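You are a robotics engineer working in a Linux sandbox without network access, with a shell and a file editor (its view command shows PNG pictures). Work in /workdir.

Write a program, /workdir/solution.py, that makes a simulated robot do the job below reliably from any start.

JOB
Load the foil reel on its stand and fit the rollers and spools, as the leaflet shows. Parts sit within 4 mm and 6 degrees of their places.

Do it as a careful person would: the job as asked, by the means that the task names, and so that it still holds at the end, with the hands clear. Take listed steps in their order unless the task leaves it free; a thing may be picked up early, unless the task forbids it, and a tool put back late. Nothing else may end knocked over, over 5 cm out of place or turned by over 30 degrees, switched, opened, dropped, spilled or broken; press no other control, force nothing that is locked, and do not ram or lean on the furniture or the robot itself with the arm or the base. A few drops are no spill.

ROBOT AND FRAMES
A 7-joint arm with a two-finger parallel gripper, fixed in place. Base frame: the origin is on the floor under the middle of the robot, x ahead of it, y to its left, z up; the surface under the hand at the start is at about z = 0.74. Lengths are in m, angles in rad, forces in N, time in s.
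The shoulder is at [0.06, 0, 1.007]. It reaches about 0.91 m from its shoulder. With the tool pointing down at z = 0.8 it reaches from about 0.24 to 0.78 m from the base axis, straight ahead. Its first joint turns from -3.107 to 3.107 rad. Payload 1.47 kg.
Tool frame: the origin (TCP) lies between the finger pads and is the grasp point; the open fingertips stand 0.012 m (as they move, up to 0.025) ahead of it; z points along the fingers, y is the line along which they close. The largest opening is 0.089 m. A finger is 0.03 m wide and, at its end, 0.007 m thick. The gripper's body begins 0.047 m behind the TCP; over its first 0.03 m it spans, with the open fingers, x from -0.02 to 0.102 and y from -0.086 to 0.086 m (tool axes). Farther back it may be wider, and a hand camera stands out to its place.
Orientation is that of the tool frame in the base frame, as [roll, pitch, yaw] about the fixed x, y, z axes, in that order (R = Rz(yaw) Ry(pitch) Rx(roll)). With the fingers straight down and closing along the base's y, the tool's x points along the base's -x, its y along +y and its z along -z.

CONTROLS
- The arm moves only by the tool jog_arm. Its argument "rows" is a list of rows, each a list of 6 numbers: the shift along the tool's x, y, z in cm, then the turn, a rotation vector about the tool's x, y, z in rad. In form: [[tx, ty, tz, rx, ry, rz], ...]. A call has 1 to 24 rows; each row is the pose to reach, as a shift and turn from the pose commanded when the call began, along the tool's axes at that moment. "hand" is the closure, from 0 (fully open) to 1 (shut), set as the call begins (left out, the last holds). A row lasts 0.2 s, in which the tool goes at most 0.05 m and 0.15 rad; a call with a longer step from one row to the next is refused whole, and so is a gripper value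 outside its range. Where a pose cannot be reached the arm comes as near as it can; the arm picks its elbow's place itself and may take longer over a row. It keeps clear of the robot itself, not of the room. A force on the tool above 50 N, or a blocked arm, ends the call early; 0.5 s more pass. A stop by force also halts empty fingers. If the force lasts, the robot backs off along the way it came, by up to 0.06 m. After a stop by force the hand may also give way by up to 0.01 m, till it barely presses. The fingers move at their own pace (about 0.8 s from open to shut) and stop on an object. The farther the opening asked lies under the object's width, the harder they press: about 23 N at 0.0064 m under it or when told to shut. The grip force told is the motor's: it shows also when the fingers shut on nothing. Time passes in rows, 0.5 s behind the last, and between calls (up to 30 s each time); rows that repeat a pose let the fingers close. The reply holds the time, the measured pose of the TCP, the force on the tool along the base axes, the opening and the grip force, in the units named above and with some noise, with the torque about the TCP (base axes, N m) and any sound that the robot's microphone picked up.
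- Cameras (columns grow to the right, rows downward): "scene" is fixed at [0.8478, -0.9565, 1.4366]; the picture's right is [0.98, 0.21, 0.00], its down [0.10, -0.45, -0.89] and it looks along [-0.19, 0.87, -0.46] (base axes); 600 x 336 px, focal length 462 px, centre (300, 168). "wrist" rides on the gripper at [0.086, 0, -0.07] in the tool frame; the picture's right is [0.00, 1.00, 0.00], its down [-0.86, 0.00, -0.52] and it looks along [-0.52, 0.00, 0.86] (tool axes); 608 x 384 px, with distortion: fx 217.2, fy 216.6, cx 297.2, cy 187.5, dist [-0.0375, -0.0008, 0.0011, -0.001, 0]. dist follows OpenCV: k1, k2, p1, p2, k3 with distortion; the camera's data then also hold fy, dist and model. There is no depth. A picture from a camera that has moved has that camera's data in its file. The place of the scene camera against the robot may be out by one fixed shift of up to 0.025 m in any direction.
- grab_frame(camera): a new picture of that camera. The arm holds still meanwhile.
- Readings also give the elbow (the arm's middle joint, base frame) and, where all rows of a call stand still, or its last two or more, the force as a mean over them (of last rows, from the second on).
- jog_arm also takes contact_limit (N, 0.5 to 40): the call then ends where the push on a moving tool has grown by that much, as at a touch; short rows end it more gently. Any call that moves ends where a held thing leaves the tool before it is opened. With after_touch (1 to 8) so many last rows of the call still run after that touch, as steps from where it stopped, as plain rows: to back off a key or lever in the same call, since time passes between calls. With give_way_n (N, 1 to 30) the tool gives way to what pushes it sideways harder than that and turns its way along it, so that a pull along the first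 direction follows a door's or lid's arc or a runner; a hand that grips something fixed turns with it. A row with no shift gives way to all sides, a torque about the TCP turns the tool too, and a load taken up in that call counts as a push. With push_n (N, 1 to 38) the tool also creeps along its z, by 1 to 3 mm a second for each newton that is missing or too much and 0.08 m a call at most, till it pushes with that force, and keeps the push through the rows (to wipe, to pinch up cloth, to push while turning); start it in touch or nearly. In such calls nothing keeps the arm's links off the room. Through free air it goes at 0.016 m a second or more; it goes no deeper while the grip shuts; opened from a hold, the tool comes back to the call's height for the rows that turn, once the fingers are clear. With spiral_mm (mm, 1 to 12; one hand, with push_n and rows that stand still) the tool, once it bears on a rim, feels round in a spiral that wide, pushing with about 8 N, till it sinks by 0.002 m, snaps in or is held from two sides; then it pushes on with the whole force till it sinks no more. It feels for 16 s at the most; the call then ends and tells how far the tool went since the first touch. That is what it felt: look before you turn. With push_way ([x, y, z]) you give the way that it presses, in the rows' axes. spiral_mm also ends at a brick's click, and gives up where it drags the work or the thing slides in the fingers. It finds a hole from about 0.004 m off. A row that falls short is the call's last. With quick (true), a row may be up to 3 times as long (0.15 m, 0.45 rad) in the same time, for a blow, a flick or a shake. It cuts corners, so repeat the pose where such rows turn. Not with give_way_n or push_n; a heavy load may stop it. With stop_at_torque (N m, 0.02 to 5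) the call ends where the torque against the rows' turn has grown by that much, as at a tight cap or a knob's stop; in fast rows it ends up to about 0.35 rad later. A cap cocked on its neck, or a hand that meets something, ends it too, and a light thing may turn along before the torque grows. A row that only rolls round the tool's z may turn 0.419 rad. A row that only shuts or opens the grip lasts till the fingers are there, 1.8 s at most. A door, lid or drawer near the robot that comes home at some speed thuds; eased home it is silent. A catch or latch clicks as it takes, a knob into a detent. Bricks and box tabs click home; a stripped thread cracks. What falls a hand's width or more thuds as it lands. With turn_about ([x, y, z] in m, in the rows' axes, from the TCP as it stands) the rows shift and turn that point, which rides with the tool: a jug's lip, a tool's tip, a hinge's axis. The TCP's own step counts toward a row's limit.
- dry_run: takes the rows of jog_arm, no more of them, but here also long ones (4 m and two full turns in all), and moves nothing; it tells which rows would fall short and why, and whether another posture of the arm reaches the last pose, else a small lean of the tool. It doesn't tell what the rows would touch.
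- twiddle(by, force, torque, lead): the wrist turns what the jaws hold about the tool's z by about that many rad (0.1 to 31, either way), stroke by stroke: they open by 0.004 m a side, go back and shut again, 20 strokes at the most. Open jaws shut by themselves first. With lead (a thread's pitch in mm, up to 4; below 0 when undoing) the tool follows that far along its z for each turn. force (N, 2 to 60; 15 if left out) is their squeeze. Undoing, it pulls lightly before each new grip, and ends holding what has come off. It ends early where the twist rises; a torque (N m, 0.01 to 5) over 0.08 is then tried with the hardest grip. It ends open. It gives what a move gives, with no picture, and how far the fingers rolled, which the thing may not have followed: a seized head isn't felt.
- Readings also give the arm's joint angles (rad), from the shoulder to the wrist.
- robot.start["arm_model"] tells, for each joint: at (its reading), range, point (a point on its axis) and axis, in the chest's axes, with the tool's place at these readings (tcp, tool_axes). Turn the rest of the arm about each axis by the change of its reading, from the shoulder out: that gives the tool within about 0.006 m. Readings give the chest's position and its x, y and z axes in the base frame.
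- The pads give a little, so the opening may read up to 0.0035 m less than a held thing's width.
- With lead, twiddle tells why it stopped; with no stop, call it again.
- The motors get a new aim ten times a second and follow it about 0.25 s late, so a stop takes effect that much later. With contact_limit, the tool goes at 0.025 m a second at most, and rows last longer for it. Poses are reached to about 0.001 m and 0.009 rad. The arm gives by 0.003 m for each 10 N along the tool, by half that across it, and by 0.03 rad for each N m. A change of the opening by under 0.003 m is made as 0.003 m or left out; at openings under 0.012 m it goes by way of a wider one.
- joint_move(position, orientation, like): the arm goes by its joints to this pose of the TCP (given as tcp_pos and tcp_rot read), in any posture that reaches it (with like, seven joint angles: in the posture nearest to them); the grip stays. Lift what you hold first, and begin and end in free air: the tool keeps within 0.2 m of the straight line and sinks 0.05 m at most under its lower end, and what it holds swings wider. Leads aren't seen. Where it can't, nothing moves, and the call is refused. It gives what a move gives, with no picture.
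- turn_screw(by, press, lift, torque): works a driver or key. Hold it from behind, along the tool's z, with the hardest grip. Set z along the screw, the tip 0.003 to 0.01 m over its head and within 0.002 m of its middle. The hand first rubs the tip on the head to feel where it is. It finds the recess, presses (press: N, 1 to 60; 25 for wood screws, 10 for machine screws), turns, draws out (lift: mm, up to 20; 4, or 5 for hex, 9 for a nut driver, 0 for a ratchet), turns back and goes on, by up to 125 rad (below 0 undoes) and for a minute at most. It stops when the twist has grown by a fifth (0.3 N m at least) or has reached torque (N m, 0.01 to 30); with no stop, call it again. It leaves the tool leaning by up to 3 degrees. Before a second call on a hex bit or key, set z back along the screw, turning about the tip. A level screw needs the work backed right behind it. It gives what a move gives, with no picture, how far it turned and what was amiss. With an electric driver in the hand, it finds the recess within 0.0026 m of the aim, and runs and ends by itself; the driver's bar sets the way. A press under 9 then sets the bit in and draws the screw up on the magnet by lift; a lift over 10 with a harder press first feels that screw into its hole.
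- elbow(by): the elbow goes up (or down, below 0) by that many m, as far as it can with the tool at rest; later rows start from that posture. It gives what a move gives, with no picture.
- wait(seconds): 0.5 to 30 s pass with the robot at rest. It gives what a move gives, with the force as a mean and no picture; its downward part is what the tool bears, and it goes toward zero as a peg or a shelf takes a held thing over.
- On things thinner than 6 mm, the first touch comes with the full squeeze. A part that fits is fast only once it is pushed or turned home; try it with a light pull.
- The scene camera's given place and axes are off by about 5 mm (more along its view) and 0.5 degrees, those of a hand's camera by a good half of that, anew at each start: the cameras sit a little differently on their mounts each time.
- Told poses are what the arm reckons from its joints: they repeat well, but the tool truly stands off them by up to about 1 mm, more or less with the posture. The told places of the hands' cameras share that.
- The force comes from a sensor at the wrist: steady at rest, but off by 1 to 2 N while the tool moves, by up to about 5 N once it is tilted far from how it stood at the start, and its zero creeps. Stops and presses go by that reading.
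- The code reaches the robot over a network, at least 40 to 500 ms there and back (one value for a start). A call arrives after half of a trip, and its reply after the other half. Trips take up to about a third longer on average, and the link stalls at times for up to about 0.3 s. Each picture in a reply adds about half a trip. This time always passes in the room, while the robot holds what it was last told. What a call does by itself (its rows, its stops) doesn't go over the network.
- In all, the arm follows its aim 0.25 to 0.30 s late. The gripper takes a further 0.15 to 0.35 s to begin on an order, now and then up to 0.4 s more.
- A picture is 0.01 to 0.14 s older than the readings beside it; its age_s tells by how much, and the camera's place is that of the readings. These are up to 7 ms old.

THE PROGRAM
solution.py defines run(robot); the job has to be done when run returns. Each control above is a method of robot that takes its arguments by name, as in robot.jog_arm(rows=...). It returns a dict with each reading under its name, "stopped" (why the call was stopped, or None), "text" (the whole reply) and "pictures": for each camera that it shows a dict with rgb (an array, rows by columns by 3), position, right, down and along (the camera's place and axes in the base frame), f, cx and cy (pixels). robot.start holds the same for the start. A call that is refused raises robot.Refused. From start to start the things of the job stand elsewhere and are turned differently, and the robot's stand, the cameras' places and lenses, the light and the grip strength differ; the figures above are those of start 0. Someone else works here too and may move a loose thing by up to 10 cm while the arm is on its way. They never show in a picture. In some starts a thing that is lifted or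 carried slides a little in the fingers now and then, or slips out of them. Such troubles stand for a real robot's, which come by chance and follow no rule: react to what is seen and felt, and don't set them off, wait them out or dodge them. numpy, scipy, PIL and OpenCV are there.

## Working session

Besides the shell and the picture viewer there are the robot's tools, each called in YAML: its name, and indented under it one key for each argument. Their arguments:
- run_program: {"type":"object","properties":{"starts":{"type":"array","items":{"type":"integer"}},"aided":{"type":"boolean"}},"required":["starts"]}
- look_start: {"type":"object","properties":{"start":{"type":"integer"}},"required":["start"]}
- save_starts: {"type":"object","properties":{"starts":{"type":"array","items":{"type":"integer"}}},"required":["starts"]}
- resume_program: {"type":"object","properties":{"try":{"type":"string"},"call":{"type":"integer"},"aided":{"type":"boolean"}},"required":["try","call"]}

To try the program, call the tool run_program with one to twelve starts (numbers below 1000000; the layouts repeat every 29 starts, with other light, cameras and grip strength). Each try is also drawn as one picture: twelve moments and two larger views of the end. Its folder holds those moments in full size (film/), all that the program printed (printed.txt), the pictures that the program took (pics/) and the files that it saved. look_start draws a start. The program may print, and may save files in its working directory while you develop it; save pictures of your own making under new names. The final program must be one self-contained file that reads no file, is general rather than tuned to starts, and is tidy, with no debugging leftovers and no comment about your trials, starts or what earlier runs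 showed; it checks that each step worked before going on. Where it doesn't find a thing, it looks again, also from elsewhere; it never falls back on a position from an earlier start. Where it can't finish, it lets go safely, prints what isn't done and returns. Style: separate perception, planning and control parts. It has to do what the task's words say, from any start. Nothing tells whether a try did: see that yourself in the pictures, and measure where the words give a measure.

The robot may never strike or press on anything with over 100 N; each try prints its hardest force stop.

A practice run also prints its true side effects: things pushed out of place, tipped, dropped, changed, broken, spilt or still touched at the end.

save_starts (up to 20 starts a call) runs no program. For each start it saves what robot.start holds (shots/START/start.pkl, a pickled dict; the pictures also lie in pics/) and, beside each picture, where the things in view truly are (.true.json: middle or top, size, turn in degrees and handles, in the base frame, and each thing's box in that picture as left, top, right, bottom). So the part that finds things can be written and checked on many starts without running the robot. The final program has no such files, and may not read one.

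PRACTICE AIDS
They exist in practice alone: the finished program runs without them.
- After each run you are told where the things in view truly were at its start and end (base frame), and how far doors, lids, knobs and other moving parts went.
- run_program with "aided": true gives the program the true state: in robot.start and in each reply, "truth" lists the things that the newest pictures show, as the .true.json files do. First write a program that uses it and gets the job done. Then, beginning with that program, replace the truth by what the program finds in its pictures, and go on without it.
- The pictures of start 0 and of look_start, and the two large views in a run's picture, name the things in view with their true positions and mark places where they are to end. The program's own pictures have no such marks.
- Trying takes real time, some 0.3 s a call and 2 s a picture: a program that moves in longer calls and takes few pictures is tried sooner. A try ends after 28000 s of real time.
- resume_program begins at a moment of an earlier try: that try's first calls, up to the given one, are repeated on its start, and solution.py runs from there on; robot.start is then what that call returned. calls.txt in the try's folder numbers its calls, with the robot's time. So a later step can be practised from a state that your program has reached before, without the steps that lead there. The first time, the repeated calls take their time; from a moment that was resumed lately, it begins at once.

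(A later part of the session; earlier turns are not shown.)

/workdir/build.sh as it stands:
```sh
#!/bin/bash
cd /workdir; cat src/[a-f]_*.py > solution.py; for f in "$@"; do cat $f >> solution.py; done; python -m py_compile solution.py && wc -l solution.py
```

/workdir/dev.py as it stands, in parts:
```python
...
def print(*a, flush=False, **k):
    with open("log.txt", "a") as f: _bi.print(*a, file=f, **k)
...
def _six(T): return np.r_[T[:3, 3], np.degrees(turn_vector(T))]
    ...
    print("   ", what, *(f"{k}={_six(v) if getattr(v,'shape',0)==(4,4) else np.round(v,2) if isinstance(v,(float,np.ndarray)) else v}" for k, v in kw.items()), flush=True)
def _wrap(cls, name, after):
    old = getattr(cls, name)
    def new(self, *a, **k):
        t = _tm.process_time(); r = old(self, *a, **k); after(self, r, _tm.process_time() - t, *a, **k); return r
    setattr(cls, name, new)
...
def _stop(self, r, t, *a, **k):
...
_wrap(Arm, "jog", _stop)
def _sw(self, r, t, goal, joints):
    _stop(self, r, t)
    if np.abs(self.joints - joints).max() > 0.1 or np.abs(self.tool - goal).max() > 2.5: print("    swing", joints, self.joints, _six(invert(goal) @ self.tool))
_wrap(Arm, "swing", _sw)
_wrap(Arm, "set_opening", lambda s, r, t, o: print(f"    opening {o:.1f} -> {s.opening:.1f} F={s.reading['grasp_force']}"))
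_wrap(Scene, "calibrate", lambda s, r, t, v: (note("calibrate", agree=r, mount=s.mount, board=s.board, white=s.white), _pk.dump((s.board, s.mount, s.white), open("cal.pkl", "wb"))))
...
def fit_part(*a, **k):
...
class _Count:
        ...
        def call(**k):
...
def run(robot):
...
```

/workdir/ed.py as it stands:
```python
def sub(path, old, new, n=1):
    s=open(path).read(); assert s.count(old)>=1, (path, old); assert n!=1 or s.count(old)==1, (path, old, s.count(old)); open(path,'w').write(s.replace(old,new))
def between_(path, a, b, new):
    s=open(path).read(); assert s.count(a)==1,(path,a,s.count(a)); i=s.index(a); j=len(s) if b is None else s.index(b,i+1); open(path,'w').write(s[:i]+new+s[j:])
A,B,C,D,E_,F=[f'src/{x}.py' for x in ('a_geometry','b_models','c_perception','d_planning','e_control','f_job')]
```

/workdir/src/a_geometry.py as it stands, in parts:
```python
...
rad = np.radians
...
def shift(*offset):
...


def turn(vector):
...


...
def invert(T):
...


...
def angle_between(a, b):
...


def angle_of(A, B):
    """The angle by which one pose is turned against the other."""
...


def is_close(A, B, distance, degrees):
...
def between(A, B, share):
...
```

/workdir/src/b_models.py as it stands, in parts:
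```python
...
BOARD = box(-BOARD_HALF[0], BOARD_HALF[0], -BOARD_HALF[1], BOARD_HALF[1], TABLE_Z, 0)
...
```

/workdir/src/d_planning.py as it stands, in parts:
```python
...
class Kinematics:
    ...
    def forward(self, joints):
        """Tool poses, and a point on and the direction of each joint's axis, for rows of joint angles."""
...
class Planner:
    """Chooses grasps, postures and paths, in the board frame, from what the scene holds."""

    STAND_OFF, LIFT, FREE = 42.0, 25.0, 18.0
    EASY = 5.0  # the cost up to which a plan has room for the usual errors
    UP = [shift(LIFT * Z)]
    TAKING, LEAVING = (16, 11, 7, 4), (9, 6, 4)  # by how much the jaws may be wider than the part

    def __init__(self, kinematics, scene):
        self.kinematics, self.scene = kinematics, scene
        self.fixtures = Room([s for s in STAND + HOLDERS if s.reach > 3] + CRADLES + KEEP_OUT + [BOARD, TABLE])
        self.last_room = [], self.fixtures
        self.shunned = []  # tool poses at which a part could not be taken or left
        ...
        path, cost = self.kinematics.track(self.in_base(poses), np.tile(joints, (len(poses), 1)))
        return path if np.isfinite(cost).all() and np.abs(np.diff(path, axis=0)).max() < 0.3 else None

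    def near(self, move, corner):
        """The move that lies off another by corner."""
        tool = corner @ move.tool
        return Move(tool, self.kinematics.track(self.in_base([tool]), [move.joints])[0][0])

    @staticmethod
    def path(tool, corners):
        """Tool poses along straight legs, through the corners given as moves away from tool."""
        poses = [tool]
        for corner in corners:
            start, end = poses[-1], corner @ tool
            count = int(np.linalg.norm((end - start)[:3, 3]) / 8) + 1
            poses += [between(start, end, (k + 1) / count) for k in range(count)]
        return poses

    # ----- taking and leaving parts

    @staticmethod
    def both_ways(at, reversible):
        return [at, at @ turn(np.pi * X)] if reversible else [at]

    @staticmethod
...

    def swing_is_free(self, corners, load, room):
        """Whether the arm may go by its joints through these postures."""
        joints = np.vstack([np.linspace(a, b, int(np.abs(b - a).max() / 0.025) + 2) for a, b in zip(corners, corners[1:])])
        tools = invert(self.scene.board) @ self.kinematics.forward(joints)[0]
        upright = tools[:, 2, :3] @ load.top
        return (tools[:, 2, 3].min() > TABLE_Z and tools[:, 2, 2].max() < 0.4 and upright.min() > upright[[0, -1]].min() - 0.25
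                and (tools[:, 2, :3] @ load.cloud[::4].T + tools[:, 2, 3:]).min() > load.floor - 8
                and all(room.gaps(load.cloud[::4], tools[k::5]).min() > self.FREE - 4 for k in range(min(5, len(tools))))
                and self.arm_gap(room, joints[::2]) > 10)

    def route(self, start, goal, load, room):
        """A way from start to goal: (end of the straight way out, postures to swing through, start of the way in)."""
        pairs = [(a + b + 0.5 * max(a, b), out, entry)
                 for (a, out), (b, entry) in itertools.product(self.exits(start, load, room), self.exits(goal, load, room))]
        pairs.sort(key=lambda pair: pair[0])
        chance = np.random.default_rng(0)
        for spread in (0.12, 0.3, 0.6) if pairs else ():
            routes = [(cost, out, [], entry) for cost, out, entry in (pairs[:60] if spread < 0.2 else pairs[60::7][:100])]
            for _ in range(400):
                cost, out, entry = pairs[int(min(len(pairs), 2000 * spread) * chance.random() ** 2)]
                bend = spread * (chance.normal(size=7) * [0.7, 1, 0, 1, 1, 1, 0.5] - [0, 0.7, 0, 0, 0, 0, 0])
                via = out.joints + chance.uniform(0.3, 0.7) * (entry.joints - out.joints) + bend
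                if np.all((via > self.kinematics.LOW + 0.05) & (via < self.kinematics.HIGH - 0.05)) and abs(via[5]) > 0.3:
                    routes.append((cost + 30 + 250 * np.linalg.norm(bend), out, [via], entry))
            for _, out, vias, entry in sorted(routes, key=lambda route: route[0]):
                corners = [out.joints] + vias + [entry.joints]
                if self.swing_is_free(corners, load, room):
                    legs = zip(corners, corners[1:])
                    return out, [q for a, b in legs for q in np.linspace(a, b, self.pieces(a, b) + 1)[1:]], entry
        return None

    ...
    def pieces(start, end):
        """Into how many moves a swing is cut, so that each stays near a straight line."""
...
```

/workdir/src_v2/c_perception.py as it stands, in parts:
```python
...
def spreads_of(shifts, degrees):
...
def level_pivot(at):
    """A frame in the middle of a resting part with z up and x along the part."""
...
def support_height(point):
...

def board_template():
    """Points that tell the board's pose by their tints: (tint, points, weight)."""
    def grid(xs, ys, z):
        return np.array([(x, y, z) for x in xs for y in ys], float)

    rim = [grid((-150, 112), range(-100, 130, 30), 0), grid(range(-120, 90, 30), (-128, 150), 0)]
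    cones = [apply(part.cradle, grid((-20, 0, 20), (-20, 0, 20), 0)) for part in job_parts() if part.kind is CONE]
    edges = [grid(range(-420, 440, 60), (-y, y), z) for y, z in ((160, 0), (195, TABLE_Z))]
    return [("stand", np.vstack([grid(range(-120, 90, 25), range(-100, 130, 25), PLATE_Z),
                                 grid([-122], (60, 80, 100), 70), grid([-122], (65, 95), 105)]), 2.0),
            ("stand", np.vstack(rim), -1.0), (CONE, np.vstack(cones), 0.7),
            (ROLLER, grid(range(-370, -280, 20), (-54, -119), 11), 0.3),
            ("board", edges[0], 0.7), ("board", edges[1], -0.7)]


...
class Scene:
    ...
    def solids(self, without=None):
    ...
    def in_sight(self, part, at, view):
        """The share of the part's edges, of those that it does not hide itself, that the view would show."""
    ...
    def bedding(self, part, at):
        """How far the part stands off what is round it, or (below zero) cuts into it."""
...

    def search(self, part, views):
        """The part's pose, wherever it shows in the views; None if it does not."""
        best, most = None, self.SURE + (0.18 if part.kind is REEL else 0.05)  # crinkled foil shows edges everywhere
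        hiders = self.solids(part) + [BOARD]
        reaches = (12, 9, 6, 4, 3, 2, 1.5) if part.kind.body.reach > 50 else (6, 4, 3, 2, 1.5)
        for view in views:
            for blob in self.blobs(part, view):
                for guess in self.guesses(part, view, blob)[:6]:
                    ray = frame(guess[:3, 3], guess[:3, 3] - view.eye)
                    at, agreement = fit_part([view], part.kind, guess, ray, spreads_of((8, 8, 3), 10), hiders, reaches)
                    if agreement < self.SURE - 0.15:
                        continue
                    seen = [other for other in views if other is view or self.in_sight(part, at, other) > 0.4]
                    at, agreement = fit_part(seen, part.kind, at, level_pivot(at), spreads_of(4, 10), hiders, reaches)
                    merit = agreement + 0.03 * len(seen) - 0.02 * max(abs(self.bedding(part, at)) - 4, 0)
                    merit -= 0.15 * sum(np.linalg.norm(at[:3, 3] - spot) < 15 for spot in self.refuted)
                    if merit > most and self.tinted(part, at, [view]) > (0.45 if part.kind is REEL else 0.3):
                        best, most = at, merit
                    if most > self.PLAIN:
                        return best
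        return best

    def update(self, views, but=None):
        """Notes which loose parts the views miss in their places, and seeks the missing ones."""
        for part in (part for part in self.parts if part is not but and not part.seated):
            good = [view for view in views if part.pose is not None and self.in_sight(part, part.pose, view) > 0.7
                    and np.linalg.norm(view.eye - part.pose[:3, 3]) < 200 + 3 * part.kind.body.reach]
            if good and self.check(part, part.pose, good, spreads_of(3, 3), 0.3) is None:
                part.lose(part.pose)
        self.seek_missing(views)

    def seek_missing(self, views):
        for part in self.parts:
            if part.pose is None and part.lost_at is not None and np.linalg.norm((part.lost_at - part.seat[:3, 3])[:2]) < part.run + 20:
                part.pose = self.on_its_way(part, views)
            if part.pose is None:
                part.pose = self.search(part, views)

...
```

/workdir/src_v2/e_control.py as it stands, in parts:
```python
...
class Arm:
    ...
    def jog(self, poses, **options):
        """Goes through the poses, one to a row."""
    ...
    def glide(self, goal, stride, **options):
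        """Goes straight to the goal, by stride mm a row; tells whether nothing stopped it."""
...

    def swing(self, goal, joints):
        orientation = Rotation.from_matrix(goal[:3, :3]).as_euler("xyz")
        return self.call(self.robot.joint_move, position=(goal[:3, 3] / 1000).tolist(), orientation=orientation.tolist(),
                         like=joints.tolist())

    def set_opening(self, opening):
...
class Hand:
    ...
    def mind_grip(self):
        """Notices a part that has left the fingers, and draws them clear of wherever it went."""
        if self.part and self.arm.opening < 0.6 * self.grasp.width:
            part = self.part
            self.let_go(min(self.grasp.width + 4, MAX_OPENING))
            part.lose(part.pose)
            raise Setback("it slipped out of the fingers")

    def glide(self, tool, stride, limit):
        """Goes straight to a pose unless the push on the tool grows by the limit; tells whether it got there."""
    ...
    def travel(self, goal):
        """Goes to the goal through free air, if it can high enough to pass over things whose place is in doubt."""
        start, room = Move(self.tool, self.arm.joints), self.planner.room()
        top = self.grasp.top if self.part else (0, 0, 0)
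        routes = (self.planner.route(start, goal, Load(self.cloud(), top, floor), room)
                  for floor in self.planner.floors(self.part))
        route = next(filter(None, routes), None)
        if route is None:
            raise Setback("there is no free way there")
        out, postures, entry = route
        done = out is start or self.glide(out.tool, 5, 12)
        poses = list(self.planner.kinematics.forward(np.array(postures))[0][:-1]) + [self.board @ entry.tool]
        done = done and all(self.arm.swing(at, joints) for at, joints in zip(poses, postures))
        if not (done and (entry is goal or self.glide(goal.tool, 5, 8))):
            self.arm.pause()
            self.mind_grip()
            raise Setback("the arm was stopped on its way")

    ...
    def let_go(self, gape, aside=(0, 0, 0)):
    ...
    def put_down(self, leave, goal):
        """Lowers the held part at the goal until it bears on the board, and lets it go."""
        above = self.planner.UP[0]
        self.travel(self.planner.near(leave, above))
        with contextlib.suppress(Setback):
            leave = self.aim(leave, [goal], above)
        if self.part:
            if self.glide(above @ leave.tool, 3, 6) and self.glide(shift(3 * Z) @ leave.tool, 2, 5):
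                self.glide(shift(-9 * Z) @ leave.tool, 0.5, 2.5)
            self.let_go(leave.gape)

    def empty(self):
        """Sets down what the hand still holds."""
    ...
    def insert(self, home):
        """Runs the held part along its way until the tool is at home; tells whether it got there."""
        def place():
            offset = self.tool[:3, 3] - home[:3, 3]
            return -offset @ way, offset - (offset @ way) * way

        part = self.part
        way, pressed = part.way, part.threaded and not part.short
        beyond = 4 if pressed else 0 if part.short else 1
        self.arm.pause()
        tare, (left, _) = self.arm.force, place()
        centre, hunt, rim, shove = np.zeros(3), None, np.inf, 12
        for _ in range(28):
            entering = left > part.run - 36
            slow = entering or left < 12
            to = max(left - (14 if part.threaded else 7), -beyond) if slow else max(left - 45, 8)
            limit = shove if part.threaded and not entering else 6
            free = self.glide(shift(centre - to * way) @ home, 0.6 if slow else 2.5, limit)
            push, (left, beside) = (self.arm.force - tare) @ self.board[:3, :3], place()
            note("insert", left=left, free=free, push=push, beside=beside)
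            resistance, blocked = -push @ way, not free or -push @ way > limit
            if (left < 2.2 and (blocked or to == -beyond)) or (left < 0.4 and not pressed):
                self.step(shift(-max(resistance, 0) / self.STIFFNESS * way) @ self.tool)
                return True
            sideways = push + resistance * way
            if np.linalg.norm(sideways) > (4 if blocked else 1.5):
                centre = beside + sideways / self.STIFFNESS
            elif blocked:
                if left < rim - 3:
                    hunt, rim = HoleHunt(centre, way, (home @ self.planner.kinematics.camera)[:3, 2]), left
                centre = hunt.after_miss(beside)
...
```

```bash
cd /workdir; python - <<'E'
from ed import *
# ---- routes as legs
between_(D,"    def swing_is_free(","        tools = invert(self.scene.board) @ self.kinematics.forward(joints)[0]",'''    @staticmethod
    def sweep(corners):
        """Closely spaced postures from each corner to the next."""
        return np.vstack([np.linspace(a, b, int(np.abs(b - a).max() / 0.025) + 2) for a, b in zip(corners, corners[1:])])

    def swing_is_free(self, corners, load, room):
        """Whether the arm may go by its joints through these postures."""
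        joints = self.sweep(corners)
''')
sub(D,"""                    legs = zip(corners, corners[1:])
                    return out, [q for a, b in legs for q in np.linspace(a, b, self.pieces(a, b) + 1)[1:]], entry
""","""                    return out, corners, entry
""")
between_(D,"    @staticmethod\n    def pieces(",None,'''    def legs(self, corners, gently):
        """A swing cut into runs of postures, each with whether the joints may go straight to its end.

        A gentle swing is steered all the way, but for where the wrist passes through straight.
        """
        if gently:
            postures = self.sweep(corners)
            bent = np.abs(postures[:, 5]) > self.BENT
            cuts = [0] + [k + bent[k + 1] for k in np.flatnonzero(bent[1:] != bent[:-1])] + [len(postures) - 1]
            runs = [postures[a:b + 1] for a, b in zip(cuts, cuts[1:]) if b > a]
            return [(run, run[0, 5] * run[-1, 5] < 0) for run in runs]
        runs = []
        for start, end in zip(corners, corners[1:]):
            postures = self.sweep([start, end])
            stops = np.union1d(np.flatnonzero(np.abs(postures[:, 5]) > self.BENT), [0, len(postures) - 1])
            count = int(np.max(np.abs(end - start) / [0.9, 0.9, 0.9, 1.2, 1.2, 1.2, 3.0])) + 1
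            cuts = [stops[np.abs(stops - k).argmin()] for k in np.linspace(0, len(postures) - 1, count + 1)]
            runs += [(postures[a:b + 1], True) for a, b in zip(cuts, cuts[1:]) if b > a]
        return runs
''')
sub(D,"    EASY = 5.0","    BENT = 0.25  # the wrist's angle from which the tool's pose tells its joints apart\n    EASY = 5.0")
sub(E_,'''    def swing(self, goal, joints):
        orientation = Rotation.from_matrix(goal[:3, :3]).as_euler("xyz")
        return self.call(self.robot.joint_move, position=(goal[:3, 3] / 1000).tolist(), orientation=orientation.tolist(),
                         like=joints.tolist())
''','''    def trace(self, poses):
        """Follows closely spaced poses at a gentle pace; tells whether nothing stopped it."""
        steps = [max(np.linalg.norm((b - a)[:3, 3]) / 20, angle_of(a, b) / 0.09) for a, b in zip(poses, poses[1:])]
        progress = np.r_[0, np.cumsum(steps)]
        places = np.interp(np.linspace(0, progress[-1], int(progress[-1]) + 2)[1:], progress, np.arange(len(poses)))
        rows = [between(poses[int(k)], poses[min(int(k) + 1, len(poses) - 1)], k % 1) for k in places]
        return all(self.jog(rows[k:k + self.MOST_ROWS]) for k in range(0, len(rows), self.MOST_ROWS))

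    def swing(self, poses, joints):
        """Goes by the joints to the last of the poses or, where the robot declines that, follows them."""
        goal = poses[-1]
        orientation = Rotation.from_matrix(goal[:3, :3]).as_euler("xyz")
        try:
            return self.call(self.robot.joint_move, position=(goal[:3, 3] / 1000).tolist(),
                             orientation=orientation.tolist(), like=joints.tolist())
        except Setback:
            return self.trace(poses)
''')
sub(E_,'''        out, postures, entry = route
        done = out is start or self.glide(out.tool, 5, 12)
        poses = list(self.planner.kinematics.forward(np.array(postures))[0][:-1]) + [self.board @ entry.tool]
        done = done and all(self.arm.swing(at, joints) for at, joints in zip(poses, postures))
        if not (done and (entry is goal or self.glide(goal.tool, 5, 8))):
''','''        out, corners, entry = route
        done = out is start or self.glide(out.tool, 5, 12)
        for postures, by_joints in self.planner.legs(corners, gently=self.part is not None):
            poses = self.planner.kinematics.forward(postures)[0]
            done = done and (self.arm.swing(poses, postures[-1]) if by_joints else self.arm.trace(poses))
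        if done and not is_close(self.tool, entry.tool, 1.5, 1):
            done = is_close(self.tool, entry.tool, 25, 10) and self.glide(entry.tool, 3, 8)
        if not (done and (entry is goal or self.glide(goal.tool, 5, 8))):
''')
# ---- insert: let go when well threaded but stuck
sub(E_,"centre, hunt, rim, shove = np.zeros(3), None, np.inf, 12","centre, hunt, rim, shove, stalls = np.zeros(3), None, np.inf, 12, 0")
sub(E_,"""            if (left < 2.2 and (blocked or to == -beyond)) or (left < 0.4 and not pressed):
""","""            stalls += blocked and part.threaded and left < 15
            if (left < 2.2 and (blocked or to == -beyond)) or (left < 0.4 and not pressed) or stalls > 3:
""")
sub(E_,'''"""Runs the held part along its way until the tool is at home; tells whether it got there."""''','''"""Runs the held part along its way until the tool is at home; tells whether the part may be let go."""''')
sub(E_,"""            self.let_go(leave.gape)

    def empty""","""            part = self.part
            self.let_go(leave.gape)
            part.pose = at_rest(part.kind, part.pose)

    def empty""")
# ---- resting poses
sub(C,"def board_template():",'''def at_rest(kind, at):
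    """The nearest pose in which a part would lie still on the flat top under it."""
    axis = at[:3, 2] * (-1 if kind.reversible and at[2, 2] < 0 else 1)
    tilt, height = min(kind.rests, key=lambda rest: abs(rad(rest[0]) - angle_between(axis, Z)))
    middle = at[:3, 3] * [1, 1, 0] + (support_height(at[:3, 3]) + height) * Z
    return shift(middle) @ turn(np.arctan2(axis[1], axis[0]) * Z) @ turn(rad(tilt) * Y)


def board_template():''')
sub(C,"""                    merit = agreement + 0.03 * len(seen) - 0.02""","""                    at, agreement = self.bed_down(part, at, agreement, seen)
                    merit = agreement + 0.03 * len(seen) - 0.02""")
sub(C,"    def search(self, part, views):",'''    def bed_down(self, part, at, agreement, views):
        """A fit with the part lying still on a flat top, if that is about as good as the given one; else that."""
        rest = at_rest(part.kind, at)
        if abs(rest[2, 3] - at[2, 3]) < 7 and abs(rest[:3, 2] @ at[:3, 2]) > np.cos(rad(12)):
            sight = at[:3, 3] - views[0].eye
            rest[:2, 3] += sight[:2] * (rest[2, 3] - at[2, 3]) / min(sight[2], -30)
            rest, bedded = fit_part(views, part.kind, rest, level_pivot(rest), spreads_of((4, 4, 0), (0, 0, 6)),
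                                    self.solids(part) + [BOARD])
            if bedded > agreement - 0.04 and self.bedding(part, rest) > -1.5:
                return rest, bedded
        return at, agreement

    def search(self, part, views):''')
sub(C,"""        for part in (part for part in self.parts if part is not but and not part.seated):
            good = [view for view in views if part.pose is not None and self.in_sight(part, part.pose, view) > 0.7
""","""        for part in self.parts:
            if part is but or part.pose is None or part.seated:
                continue
            good = [view for view in views if self.in_sight(part, part.pose, view) > 0.7
""")
s=open('dev.py').read()
a=s.index("def _sw(self"); b=s.index('_wrap(Arm, "set_opening"')
s=s[:a]+'''def _sw(self, r, t, poses, joints):
    _stop(self, r, t); goal = poses[-1]
    if np.abs(self.joints - joints).max() > 0.1 or np.abs(self.tool - goal).max() > 2.5: print("    swing", joints, self.joints, _six(invert(goal) @ self.tool))
_wrap(Arm, "swing", _sw)
_wrap(Arm, "trace", lambda s, r, t, poses: print("    trace", r, len(poses), s.joints, _six(invert(poses[-1]) @ s.tool), "zmax", poses[:, 2, 3].max().round()))
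_wrap(Planner, "legs", lambda s, r, t, c, gently: gently and print("    legs", c[0], c[-1], [(len(a), bool(b)) for a, b in r]))
'''+s[b:]
s=s.replace('''def _wrap(cls, name, after):
    old = getattr(cls, name)''','''def _wrap(cls, name, after):
    old = getattr(cls, name)''')
open('dev.py','w').write(s)
E
./build.sh dev.py; ls runs | tail -5
```

```text
2195 solution.py
016_start62
016_start65
017_start58
017_start60
017_start62
```

run_program:
  starts: [87,89,91]

```text
start 87: the program ran to its end; ended at 967 s after 396 calls; force stops 0; side effects: none; picture: runs/018_start87/film.png
truly, at the start (base frame, m): cork brake disc middle [0.376, 0.257, 0.782], turned 45.0 degrees; core cone middle [0.477, 0.4, 0.806], turned 100.0 degrees; core cone middle [0.767, -0.11, 0.806], turned 170.0 degrees; narrow foil reel middle [0.384, 0.49, 0.812], turned 45.0 degrees; brass collar middle [0.689, -0.053, 0.771], turned 45.0 degrees; lock pin middle [0.773, 0.085, 0.761], turned -154.0 degrees; guide roller middle [0.308, 0.393, 0.763], turned -135.0 degrees; edge spool middle [0.834, -0.145, 0.767], turned -116.0 degrees; guide roller middle [0.262, 0.347, 0.763], turned -135.0 degrees; edge spool middle [0.844, -0.052, 0.767], turned 24.0 degrees; reel parts board middle [0.58, 0.198, 0.759], turned -45.0 degrees; reel stand middle [0.573, 0.219, 0.816], turned -45.0 degrees
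truly, at the end (base frame, m): cork brake disc middle [0.558, 0.333, 0.846], turned 45.0 degrees; core cone middle [0.586, 0.304, 0.847], turned -135.0 degrees; core cone middle [0.641, 0.25, 0.847], turned 45.0 degrees; narrow foil reel middle [0.614, 0.277, 0.845], turned -135.0 degrees; brass collar middle [0.672, 0.218, 0.847], turned -135.0 degrees; lock pin middle [0.681, 0.208, 0.857], turned 174.0 degrees; guide roller middle [0.55, 0.213, 0.792], turned 45.0 degrees; edge spool middle [0.449, 0.195, 0.779], turned 141.0 degrees; guide roller middle [0.518, 0.182, 0.792], turned -135.0 degrees; edge spool middle [0.531, 0.112, 0.779], turned -47.0 degrees; reel stand middle [0.572, 0.219, 0.816], turned -45.0 degrees; reel parts board middle [0.579, 0.198, 0.759], turned -45.0 degrees; reel stand leaflet middle [0.96, 0.309, 0.873], turned -41.0 degrees
edge spool: it slipped out of the fingers.
All parts are in their places.

start 89: the program ran to its end; ended at 885 s after 353 calls; force stops 0; side effects: none; picture: runs/018_start89/film.png
truly, at the start (base frame, m): cork brake disc middle [0.341, 0.222, 0.782], turned 45.0 degrees; core cone middle [0.442, 0.364, 0.806], turned 99.0 degrees; core cone middle [0.732, -0.145, 0.806], turned 171.0 degrees; narrow foil reel middle [0.348, 0.454, 0.812], turned 45.0 degrees; brass collar middle [0.654, -0.088, 0.771], turned 45.0 degrees; lock pin middle [0.662, -0.021, 0.761], turned 155.0 degrees; guide roller middle [0.273, 0.358, 0.763], turned -135.0 degrees; edge spool middle [0.817, -0.086, 0.767], turned 166.0 degrees; guide roller middle [0.227, 0.312, 0.763], turned -135.0 degrees; edge spool middle [0.884, -0.02, 0.767], turned 81.0 degrees; reel stand middle [0.537, 0.184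, 0.816], turned -45.0 degrees; reel parts board middle [0.544, 0.163, 0.759], turned -45.0 degrees
truly, at the end (base frame, m): cork brake disc middle [0.522, 0.298, 0.847], turned 45.0 degrees; core cone middle [0.551, 0.269, 0.846], turned -133.0 degrees; core cone middle [0.606, 0.215, 0.847], turned -135.0 degrees; narrow foil reel middle [0.578, 0.242, 0.846], turned -135.0 degrees; brass collar middle [0.637, 0.183, 0.847], turned -135.0 degrees; lock pin middle [0.646, 0.174, 0.857], turned -153.0 degrees; guide roller middle [0.516, 0.178, 0.792], turned 45.0 degrees; edge spool middle [0.414, 0.159, 0.779], turned 97.0 degrees; guide roller middle [0.484, 0.146, 0.792], turned 45.0 degrees; edge spool middle [0.497, 0.076, 0.779], turned 107.0 degrees; reel stand middle [0.537, 0.184, 0.816], turned -45.0 degrees; reel parts board middle [0.544, 0.163, 0.759], turned -45.0 degrees; reel stand leaflet middle [0.898, 0.29, 0.873], turned -52.0 degrees
All parts are in their places.

start 91: the program ran to its end; ended at 1015 s after 396 calls; force stops 1, the hardest at 50 N; side effects: none; picture: runs/018_start91/film.png
truly, at the start (base frame, m): cork brake disc middle [0.306, 0.257, 0.782], turned 45.0 degrees; core cone middle [0.406, 0.4, 0.806], turned 100.0 degrees; core cone middle [0.697, -0.11, 0.806], turned 170.0 degrees; narrow foil reel middle [0.313, 0.49, 0.812], turned 45.0 degrees; brass collar middle [0.619, -0.053, 0.771], turned 45.0 degrees; lock pin middle [0.767, 0.013, 0.761], turned -64.0 degrees; guide roller middle [0.237, 0.393, 0.763], turned -135.0 degrees; edge spool middle [0.827, -0.165, 0.752], turned -129.0 degrees; guide roller middle [0.191, 0.347, 0.763], turned -135.0 degrees; edge spool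 middle [0.789, -0.079, 0.767], turned 86.0 degrees; reel stand middle [0.502, 0.219, 0.816], turned -45.0 degrees; reel parts board middle [0.509, 0.198, 0.759], turned -45.0 degrees
truly, at the end (base frame, m): cork brake disc middle [0.487, 0.334, 0.846], turned -135.0 degrees; core cone middle [0.516, 0.305, 0.847], turned -135.0 degrees; core cone middle [0.571, 0.25, 0.847], turned 45.0 degrees; narrow foil reel middle [0.543, 0.278, 0.846], turned -135.0 degrees; brass collar middle [0.603, 0.219, 0.847], turned -136.0 degrees; lock pin middle [0.611, 0.21, 0.857], turned -143.0 degrees; guide roller middle [0.479, 0.214, 0.792], turned 45.0 degrees; edge spool middle [0.379, 0.195, 0.779], turned 128.0 degrees; guide roller middle [0.448, 0.182, 0.792], turned -135.0 degrees; edge spool middle [0.461, 0.112, 0.779], turned 2.0 degrees; reel stand middle [0.502, 0.22, 0.816], turned -45.0 degrees; reel parts board middle [0.509, 0.198, 0.759], turned -45.0 degrees; reel stand leaflet middle [0.871, 0.306, 0.873], turned -45.0 degrees
guide roller: it does not show in the hand as it should.
All parts are in their places.
```

```bash
cd /workdir; ls runs/018_start91 | grep -v '^v[0-9]' | head -30; grep -n "roller" runs/018_start91/log.txt | head -40; awk '/-- call.*roller/{f=1} f' runs/018_start91/log.txt | cut -c1-190 | head -120
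```

```text
cal.pkl
calls.txt
film
film.png
log.txt
pics
printed.txt
solution.py
state019.pkl
state058.pkl
state091.pkl
state128.pkl
state159.pkl
state189.pkl
state219.pkl
state259.pkl
state288.pkl
state316.pkl
state357.pkl
15:    check guide roller at=[-331.    -54.45   10.87    1.      0.      0.  ] d=[-0.7  -0.25 -0.13] agree=0.71
16:    check guide roller at=[-330.26 -119.23   11.14    1.      0.01    0.01] d=[0.04 0.07 0.14] agree=0.76
24:    check guide roller at=[-329.75  -54.65   10.91    1.      0.     -0.  ] d=[ 1.25 -0.2   0.04] agree=0.76
60:    check guide roller at=[-329.98  -54.59   10.26    1.      0.     -0.  ] d=[ 1.01 -0.14 -0.61] agree=0.72
61:    check guide roller at=[-329.58 -119.59   11.09    1.      0.01    0.01] d=[ 0.68 -0.36 -0.05] agree=0.69
93:    check guide roller at=[-329.49  -54.76   11.5     1.     -0.     -0.  ] d=[ 1.51 -0.31  0.63] agree=0.84
212:-- call 219 t=606: guide roller
217:    check guide roller at=[-330.48 -119.97   11.15    1.      0.     -0.01] d=[-0.22 -0.73  0.02] agree=0.85
218:    check guide roller at=[-330.38  -54.89   10.93    1.      0.     -0.  ] d=[ 0.62 -0.44  0.06] agree=0.83
219:== guide roller 0.6s G2.0 [ 0.    0.   22.46 -1.    0.    0.  ] take z[-0. -0. -1.] x[-1. -0.  0.] c0.1 leave z[ 0.    0.64 -0.77] x[-1.  0. -0.] c0.5
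223:    check guide roller at=[-330.07  -54.88   10.9     1.     -0.     -0.01] d=[ 0.3   0.01 -0.03] agree=0.82
224:    check guide roller at=[-330.09  -54.87   10.84    1.      0.     -0.01] d=[-0.01  0.01 -0.06] agree=0.82
235:guide roller: it does not show in the hand as it should.
253:-- call 259 t=698: guide roller
256:    check guide roller at=[-329.27 -119.82   10.99    1.      0.     -0.  ] d=[ 0.99 -0.59 -0.15] agree=0.88
257:    check guide roller at=[-329.15  -55.97   11.02    1.     -0.     -0.  ] d=[ 0.88 -1.57  0.02] agree=0.85
258:== guide roller 0.4s G2.0 [ 0.    0.   22.46 -1.    0.    0.  ] take z[-0.  0. -1.] x[-1.  0.  0.] c0.1 leave z[ 0.    0.64 -0.77] x[ 1. -0. -0.] c0.5
262:    check guide roller at=[-330.    -55.97   10.94    1.     -0.     -0.01] d=[-0.86  0.   -0.08] agree=0.8
263:    check guide roller at=[-329.79  -55.94   10.73    1.     -0.     -0.  ] d=[ 0.21  0.04 -0.21] agree=0.8
283:    check guide roller at=[-32.01  -9.78  39.85  -1.     0.     0.  ] d=[-0.54 -0.04 -0.47] agree=0.75
285:-- call 288 t=765: guide roller
288:    check guide roller at=[-329.29 -120.04   11.16    1.      0.     -0.  ] d=[ 0.97 -0.81  0.03] agree=0.82
289:== guide roller 0.4s G2.0 [ 0.    0.   22.46  1.    0.    0.  ] take z[-0. -0. -1.] x[ 1.  0. -0.] c0.1 leave z[ 0.  0. -1.] x[1. 0. 0.] c0.1
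293:    check guide roller at=[-329.01 -120.15   11.09    1.      0.      0.  ] d=[ 0.28 -0.11 -0.07] agree=0.7
294:    check guide roller at=[-329.38 -120.13   11.19    1.     -0.      0.01] d=[-0.36  0.02  0.1 ] agree=0.74
311:    check guide roller at=[-32.34 -54.58  40.02   1.    -0.     0.01] d=[-0.14  0.31 -0.46] agree=0.77
390:    check guide roller at=[-32.3   -9.52  39.27  -1.    -0.    -0.  ] d=[-0.29  0.26 -0.59] agree=0.75
391:    check guide roller at=[-32.41 -54.63  39.31   1.    -0.     0.  ] d=[-0.07 -0.06 -0.71] agree=0.73
400:    final guide roller errors=[-0.33  0.85  0.13]
401:    final guide roller errors=[-0.29  0.94  0.08]
-- call 219 t=606: guide roller
    STOP the force on the tool passed its limit at 50 N (the readings are from  [2.4, -2.1, 2.7]
    swing [ 0.14  0.57  0.    1.3   1.02  1.62 -0.52] [-0.46  1.43  1.1   0.97  0.23  1.7  -1.52] [-42.33 161.89  17.12  25.8    4.51 -63.9 ]
  view 34 t=622
    register d=[ 0.01 -0.57  0.22  0.05  0.03  0.05]
    check guide roller at=[-330.48 -119.97   11.15    1.      0.     -0.01] d=[-0.22 -0.73  0.02] agree=0.85
    check guide roller at=[-330.38  -54.89   10.93    1.      0.     -0.  ] d=[ 0.62 -0.44  0.06] agree=0.83
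== guide roller 0.6s G2.0 [ 0.    0.   22.46 -1.    0.    0.  ] take z[-0. -0. -1.] x[-1. -0.  0.] c0.1 leave z[ 0.    0.64 -0.77] x[-1.  0. -0.] c0.5
    opening 38.0 -> 38.4 F=0.1
  view 35 t=627
    register d=[-0.23 -0.39 -0.17  0.03 -0.05  0.06]
    check guide roller at=[-330.07  -54.88   10.9     1.     -0.     -0.01] d=[ 0.3   0.01 -0.03] agree=0.82
    check guide roller at=[-330.09  -54.87   10.84    1.      0.     -0.01] d=[-0.01  0.01 -0.06] agree=0.82
    opening 0.0 -> 22.0 F=26.5
    gripped opening=22.0 force=[-0.2 -0.2  1.9] q=[ 1.17  0.2  -0.02  2.4   0.02  0.54 -1.22]
    legs [ 1.14  0.1   0.    2.38  0.01  0.65 -1.21] [ 0.12  0.09  0.    2.73 -1.04 -0.48 -1.12] [(39, False), (22, True), (10, False)]
    trace True 39 [ 0.76 -0.18 -0.24  2.61 -0.87  0.3  -1.13] [-0.22  1.35 -0.4  -0.04 -0.32 -0.03] zmax 914.0
    swing [ 0.24  0.01  0.    2.7  -0.96 -0.26 -1.15] [ 0.41  0.01 -0.16  2.7  -0.95 -0.26 -1.16] [ 0.03 -0.72  0.16  0.08 -0.04  0.03]
    trace True 10 [ 0.32  0.09 -0.21  2.71 -1.1  -0.49 -1.07] [ 0.06  0.47 -0.61  0.07  0.29 -0.11] zmax 856.0
  view 36 t=653
    register d=[ 0.24  0.11 -0.2   0.05  0.04 -0.1 ]
    fit_held firm=0.29 loose=0.31 slide=[ 9.82 -0.63 -8.54]
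    held d=None agree=0.24 t=3.0
guide roller: it does not show in the hand as it should.
    legs [ 0.06  0.09  0.    2.69 -1.15 -0.48 -1.05] [ 1.12  0.15  0.    2.36 -0.    0.63  1.91] [(70, False), (31, True), (22, False)]
    trace True 70 [ 0.58 -0.31 -0.04  2.72 -0.43 -0.26  0.45] [-0.73 -1.18  0.23  0.01 -0.01 -0.06] zmax 1040.0
    trace True 22 [ 0.96  0.16  0.16  2.36 -0.04  0.63  1.94] [ 0.1   0.1  -0.61 -0.13  0.1   0.04] zmax 888.0
  view 37 t=673
    register d=[ 0.05  0.15 -0.12 -0.03  0.    0.  ]
    fit_held firm=0.38 loose=0.48 slide=[11.39  0.25 -7.87]
    held d=[13.68  0.25  2.12 -0.    2.04  0.28] agree=0.22 t=2.64
  view 38 t=678
    register d=[-0.03  0.   -0.11  0.01 -0.01 -0.  ]
    fit_held firm=0.49 loose=0.69 slide=[ 10.34   0.18 -10.36]
    held d=[14.51  0.15 -1.61  0.   -1.57 -0.12] agree=0.38 t=2.49
  view 39 t=683
    register d=[0.06 0.   0.   0.   0.01 0.  ]
    fit_held firm=0.69 loose=0.77 slide=[ 1.12 -0.08 -1.04]
    held d=[ 0.39 -0.12  0.22 -0.    0.04 -0.02] agree=0.77 t=0.07
    STOP stopped in row 9: the force on the tool changed by as much as was aske [-0.2, 0.0, 0.1]
    opening 31.0 -> 31.2 F=0.0
-- call 259 t=698: guide roller
  view 40 t=700
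    register d=[ 0.37  0.06  0.15 -0.03  0.04  0.05]
    check guide roller at=[-329.27 -119.82   10.99    1.      0.     -0.  ] d=[ 0.99 -0.59 -0.15] agree=0.88
    check guide roller at=[-329.15  -55.97   11.02    1.     -0.     -0.  ] d=[ 0.88 -1.57  0.02] agree=0.85
== guide roller 0.4s G2.0 [ 0.    0.   22.46 -1.    0.    0.  ] take z[-0.  0. -1.] x[-1.  0.  0.] c0.1 leave z[ 0.    0.64 -0.77] x[ 1. -0. -0.] c0.5
    opening 38.0 -> 38.0 F=0.2
  view 41 t=710
    register d=[-0.09 -0.33 -0.06  0.02 -0.01  0.05]
    check guide roller at=[-330.    -55.97   10.94    1.     -0.     -0.01] d=[-0.86  0.   -0.08] agree=0.8
    check guide roller at=[-329.79  -55.94   10.73    1.     -0.     -0.  ] d=[ 0.21  0.04 -0.21] agree=0.8
    opening 0.0 -> 22.0 F=26.7
    gripped opening=22.0 force=[2.  1.7 1.3] q=[ 1.12  0.2   0.03  2.4  -0.01  0.55 -1.19]
    legs [ 1.11  0.13  0.04  2.39 -0.01  0.62 -1.19] [ 0.08  0.02  0.    2.42 -1.85 -0.45  2.88] [(78, False), (65, True), (25, False)]
    trace True 78 [ 0.58 -0.33  0.05  2.67 -0.79  0.24  0.68] [-0.31  0.25 -0.26  0.1   0.31  0.09] zmax 945.0
    trace True 65 [ 0.89 -0.14 -0.6   2.63 -0.98 -0.18  1.68] [-0.11  0.31  0.03  0.02 -0.01 -0.  ] zmax 953.0
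    swing [ 0.23 -0.07  0.    2.49 -1.56 -0.26  2.28] [ 0.89 -0.14 -0.6   2.63 -0.98 -0.18  1.68] [-0.11  0.31  0.03  0.02 -0.01 -0.  ]
    trace True 25 [ 1.48 -0.39 -1.25  2.71 -0.71 -0.04  1.64] [-0.17 -0.66 -0.14 -0.12  0.2   0.11] zmax 936.0
  view 42 t=740
    register d=[-0.67  0.8   0.19 -0.06 -0.17 -0.06]
    fit_held firm=0.62 loose=0.65 slide=[-0.76  0.64  1.14]
    held d=[-0.66  0.54 -0.61  0.   -1.07  0.22] agree=0.65 t=0.1
    insert left=19.51 free=True push=[-0.   -0.14  0.2 ] beside=[ 0.   -0.16  0.  ]
    insert left=12.71 free=True push=[0.28 0.14 0.3 ] beside=[-0.26 -0.02  0.  ]
    insert left=5.51 free=True push=[0.71 0.28 0.2 ] beside=[-0.31 -0.24  0.  ]
    STOP stopped in row 11: the force on the tool changed by as much as was ask [1.4, -3.2, 0.9]
    insert left=-0.19 free=False push=[-1.14 -2.54  3.4 ] beside=[-0.15  0.61  0.  ]
    opening 31.0 -> 30.8 F=0.1
  view 43 t=765
    register d=[-0.38  0.36  0.15 -0.02 -0.23 -0.07]
    check guide roller at=[-32.01  -9.78  39.85  -1.     0.     0.  ] d=[-0.54 -0.04 -0.47] agree=0.75
    confirm errors=[0.25 0.51 0.18] seated=True
-- call 288 t=765: guide roller
  view 44 t=774
    register d=[ 0.25  0.01 -0.05 -0.    0.02  0.02]
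    check guide roller at=[-329.29 -120.04   11.16    1.      0.     -0.  ] d=[ 0.97 -0.81  0.03] agree=0.82
== guide roller 0.4s G2.0 [ 0.    0.   22.46  1.    0.    0.  ] take z[-0. -0. -1.] x[ 1.  0. -0.] c0.1 leave z[ 0.  0. -1.] x[1. 0. 0.] c0.1
    opening 38.0 -> 38.0 F=0.0
  view 45 t=779
    register d=[ 0.05  0.03  0.04 -0.    0.01  0.  ]
    check guide roller at=[-329.01 -120.15   11.09    1.      0.      0.  ] d=[ 0.28 -0.11 -0.07] agree=0.7
    check guide roller at=[-329.38 -120.13   11.19    1.     -0.      0.01] d=[-0.36  0.02  0.1 ] agree=0.74
    opening 0.0 -> 22.0 F=26.5
    gripped opening=22.0 force=[0.3 0.2 0.9] q=[ 1.13  0.04  0.08  2.61 -0.02  0.49  2.02]
    legs [ 1.21 -0.08  0.    2.59 -0.01  0.63  2.01] [0.44 0.   0.   2.35 0.   0.79 1.22] [(33, False)]
    trace True 33 [ 0.71  0.   -0.28  2.35  0.01  0.79  1.22] [-0.01  0.67  0.67  0.11 -0.21  0.21] zmax 867.0
  view 46 t=802
    register d=[ 0.19 -0.06 -0.04  0.01 -0.05 -0.12]
    fit_held firm=0.76 loose=0.76 slide=[0.07 0.26 0.02]
    held d=[ 0.05  0.26  0.05  0.   -0.37  0.1 ] agree=0.76 t=0.09
    insert left=19.68 free=True push=[0.07 0.07 0.  ] beside=[-0.11 -0.13  0.  ]
    insert left=12.88 free=True push=[0.42 0.28 0.  ] beside=[ 0.19 -0.43  0.  ]
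    insert left=5.98 free=True push=[0.28 0.28 0.2 ] beside=[ 0.13 -0.23  0.  ]
    STOP stopped in row 12: the force on the tool changed by as much as was ask [-0.4, 0.3, 1.6]
    insert left=0.88 free=False push=[0.07 0.5  0.7 ] beside=[-0.77  0.12  0.  ]
    opening 31.0 -> 31.2 F=0.0
  view 47 t=827
    register d=[ 0.05 -0.19  0.04  0.02 -0.07 -0.12]
    check guide roller at=[-32.34 -54.58  40.02   1.    -0.     0.01] d=[-0.14  0.31 -0.46] agree=0.77
    confirm errors=[0.42 0.9  0.48] seated=True
-- call 316 t=827: edge spool
  view 48 t=834
    register d=[-0.04  0.09  0.1   0.    0.01  0.01]
    check edge spool at=[393.89   3.06  16.58   0.    -0.02   1.  ] d=[-0.7   0.87  1.58] agree=0.62
    check edge spool at=[481.89 -30.18   0.8    0.99   0.1   -0.01] d=[ 0.23  1.42 -0.1 ] agree=0.76
== edge spool 0.7s G2.0 [-7.    0.   18.36 -0.97  0.    0.26] take z[ 0.25  0.03 -0.97] x[-0.96 -0.1  -0.25] c1.8 leave z[-0.84  0.48 -0.26] x[-0.22  0.13  0.97] c2.0
    opening 41.8 -> 42.0 F=0.1
  view 49 t=849
    register d=[-0.21  0.   -0.18 -0.01 -0.02  0.02]
    check edge spool at=[481.52 -30.96   0.72   0.99   0.1   -0.03] d=[-0.37 -0.78 -0.08] agree=0.73
    check edge spool at=[481.57 -30.46   1.09   0.99   0.11  -0.01] d=[0.05 0.5  0.36] agree=0.71
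    opening 0.0 -> 24.0 F=26.4
    gripped opening=24.0 force=[0.4 0.4 2.8] q=[-0.18  1.32  0.03  0.59 -0.18  1.02 -2.57]
    legs [-0.19  1.28  0.04  0.59 -0.17  1.06 -2.57] [-0.12  0.31  0.    2.4   1.12  1.48 -2.74] [(76, False)]
    trace True 76 [-0.64  0.36  0.53  2.41  1.02  1.35 -2.68] [-0.68 -0.41 -0.96  0.36  0.17 -0.24] zmax 915.0
  view 50 t=873
    register d=[-0.2  -0.09 -0.08  0.13 -0.01  0.03]
    fit_held firm=0.51 loose=0.59 slide=[-0.33 -0.56  2.84]
    held d=[-0.3  -0.69 -0.26  0.16  0.34  0.58] agree=0.59 t=0.08
```

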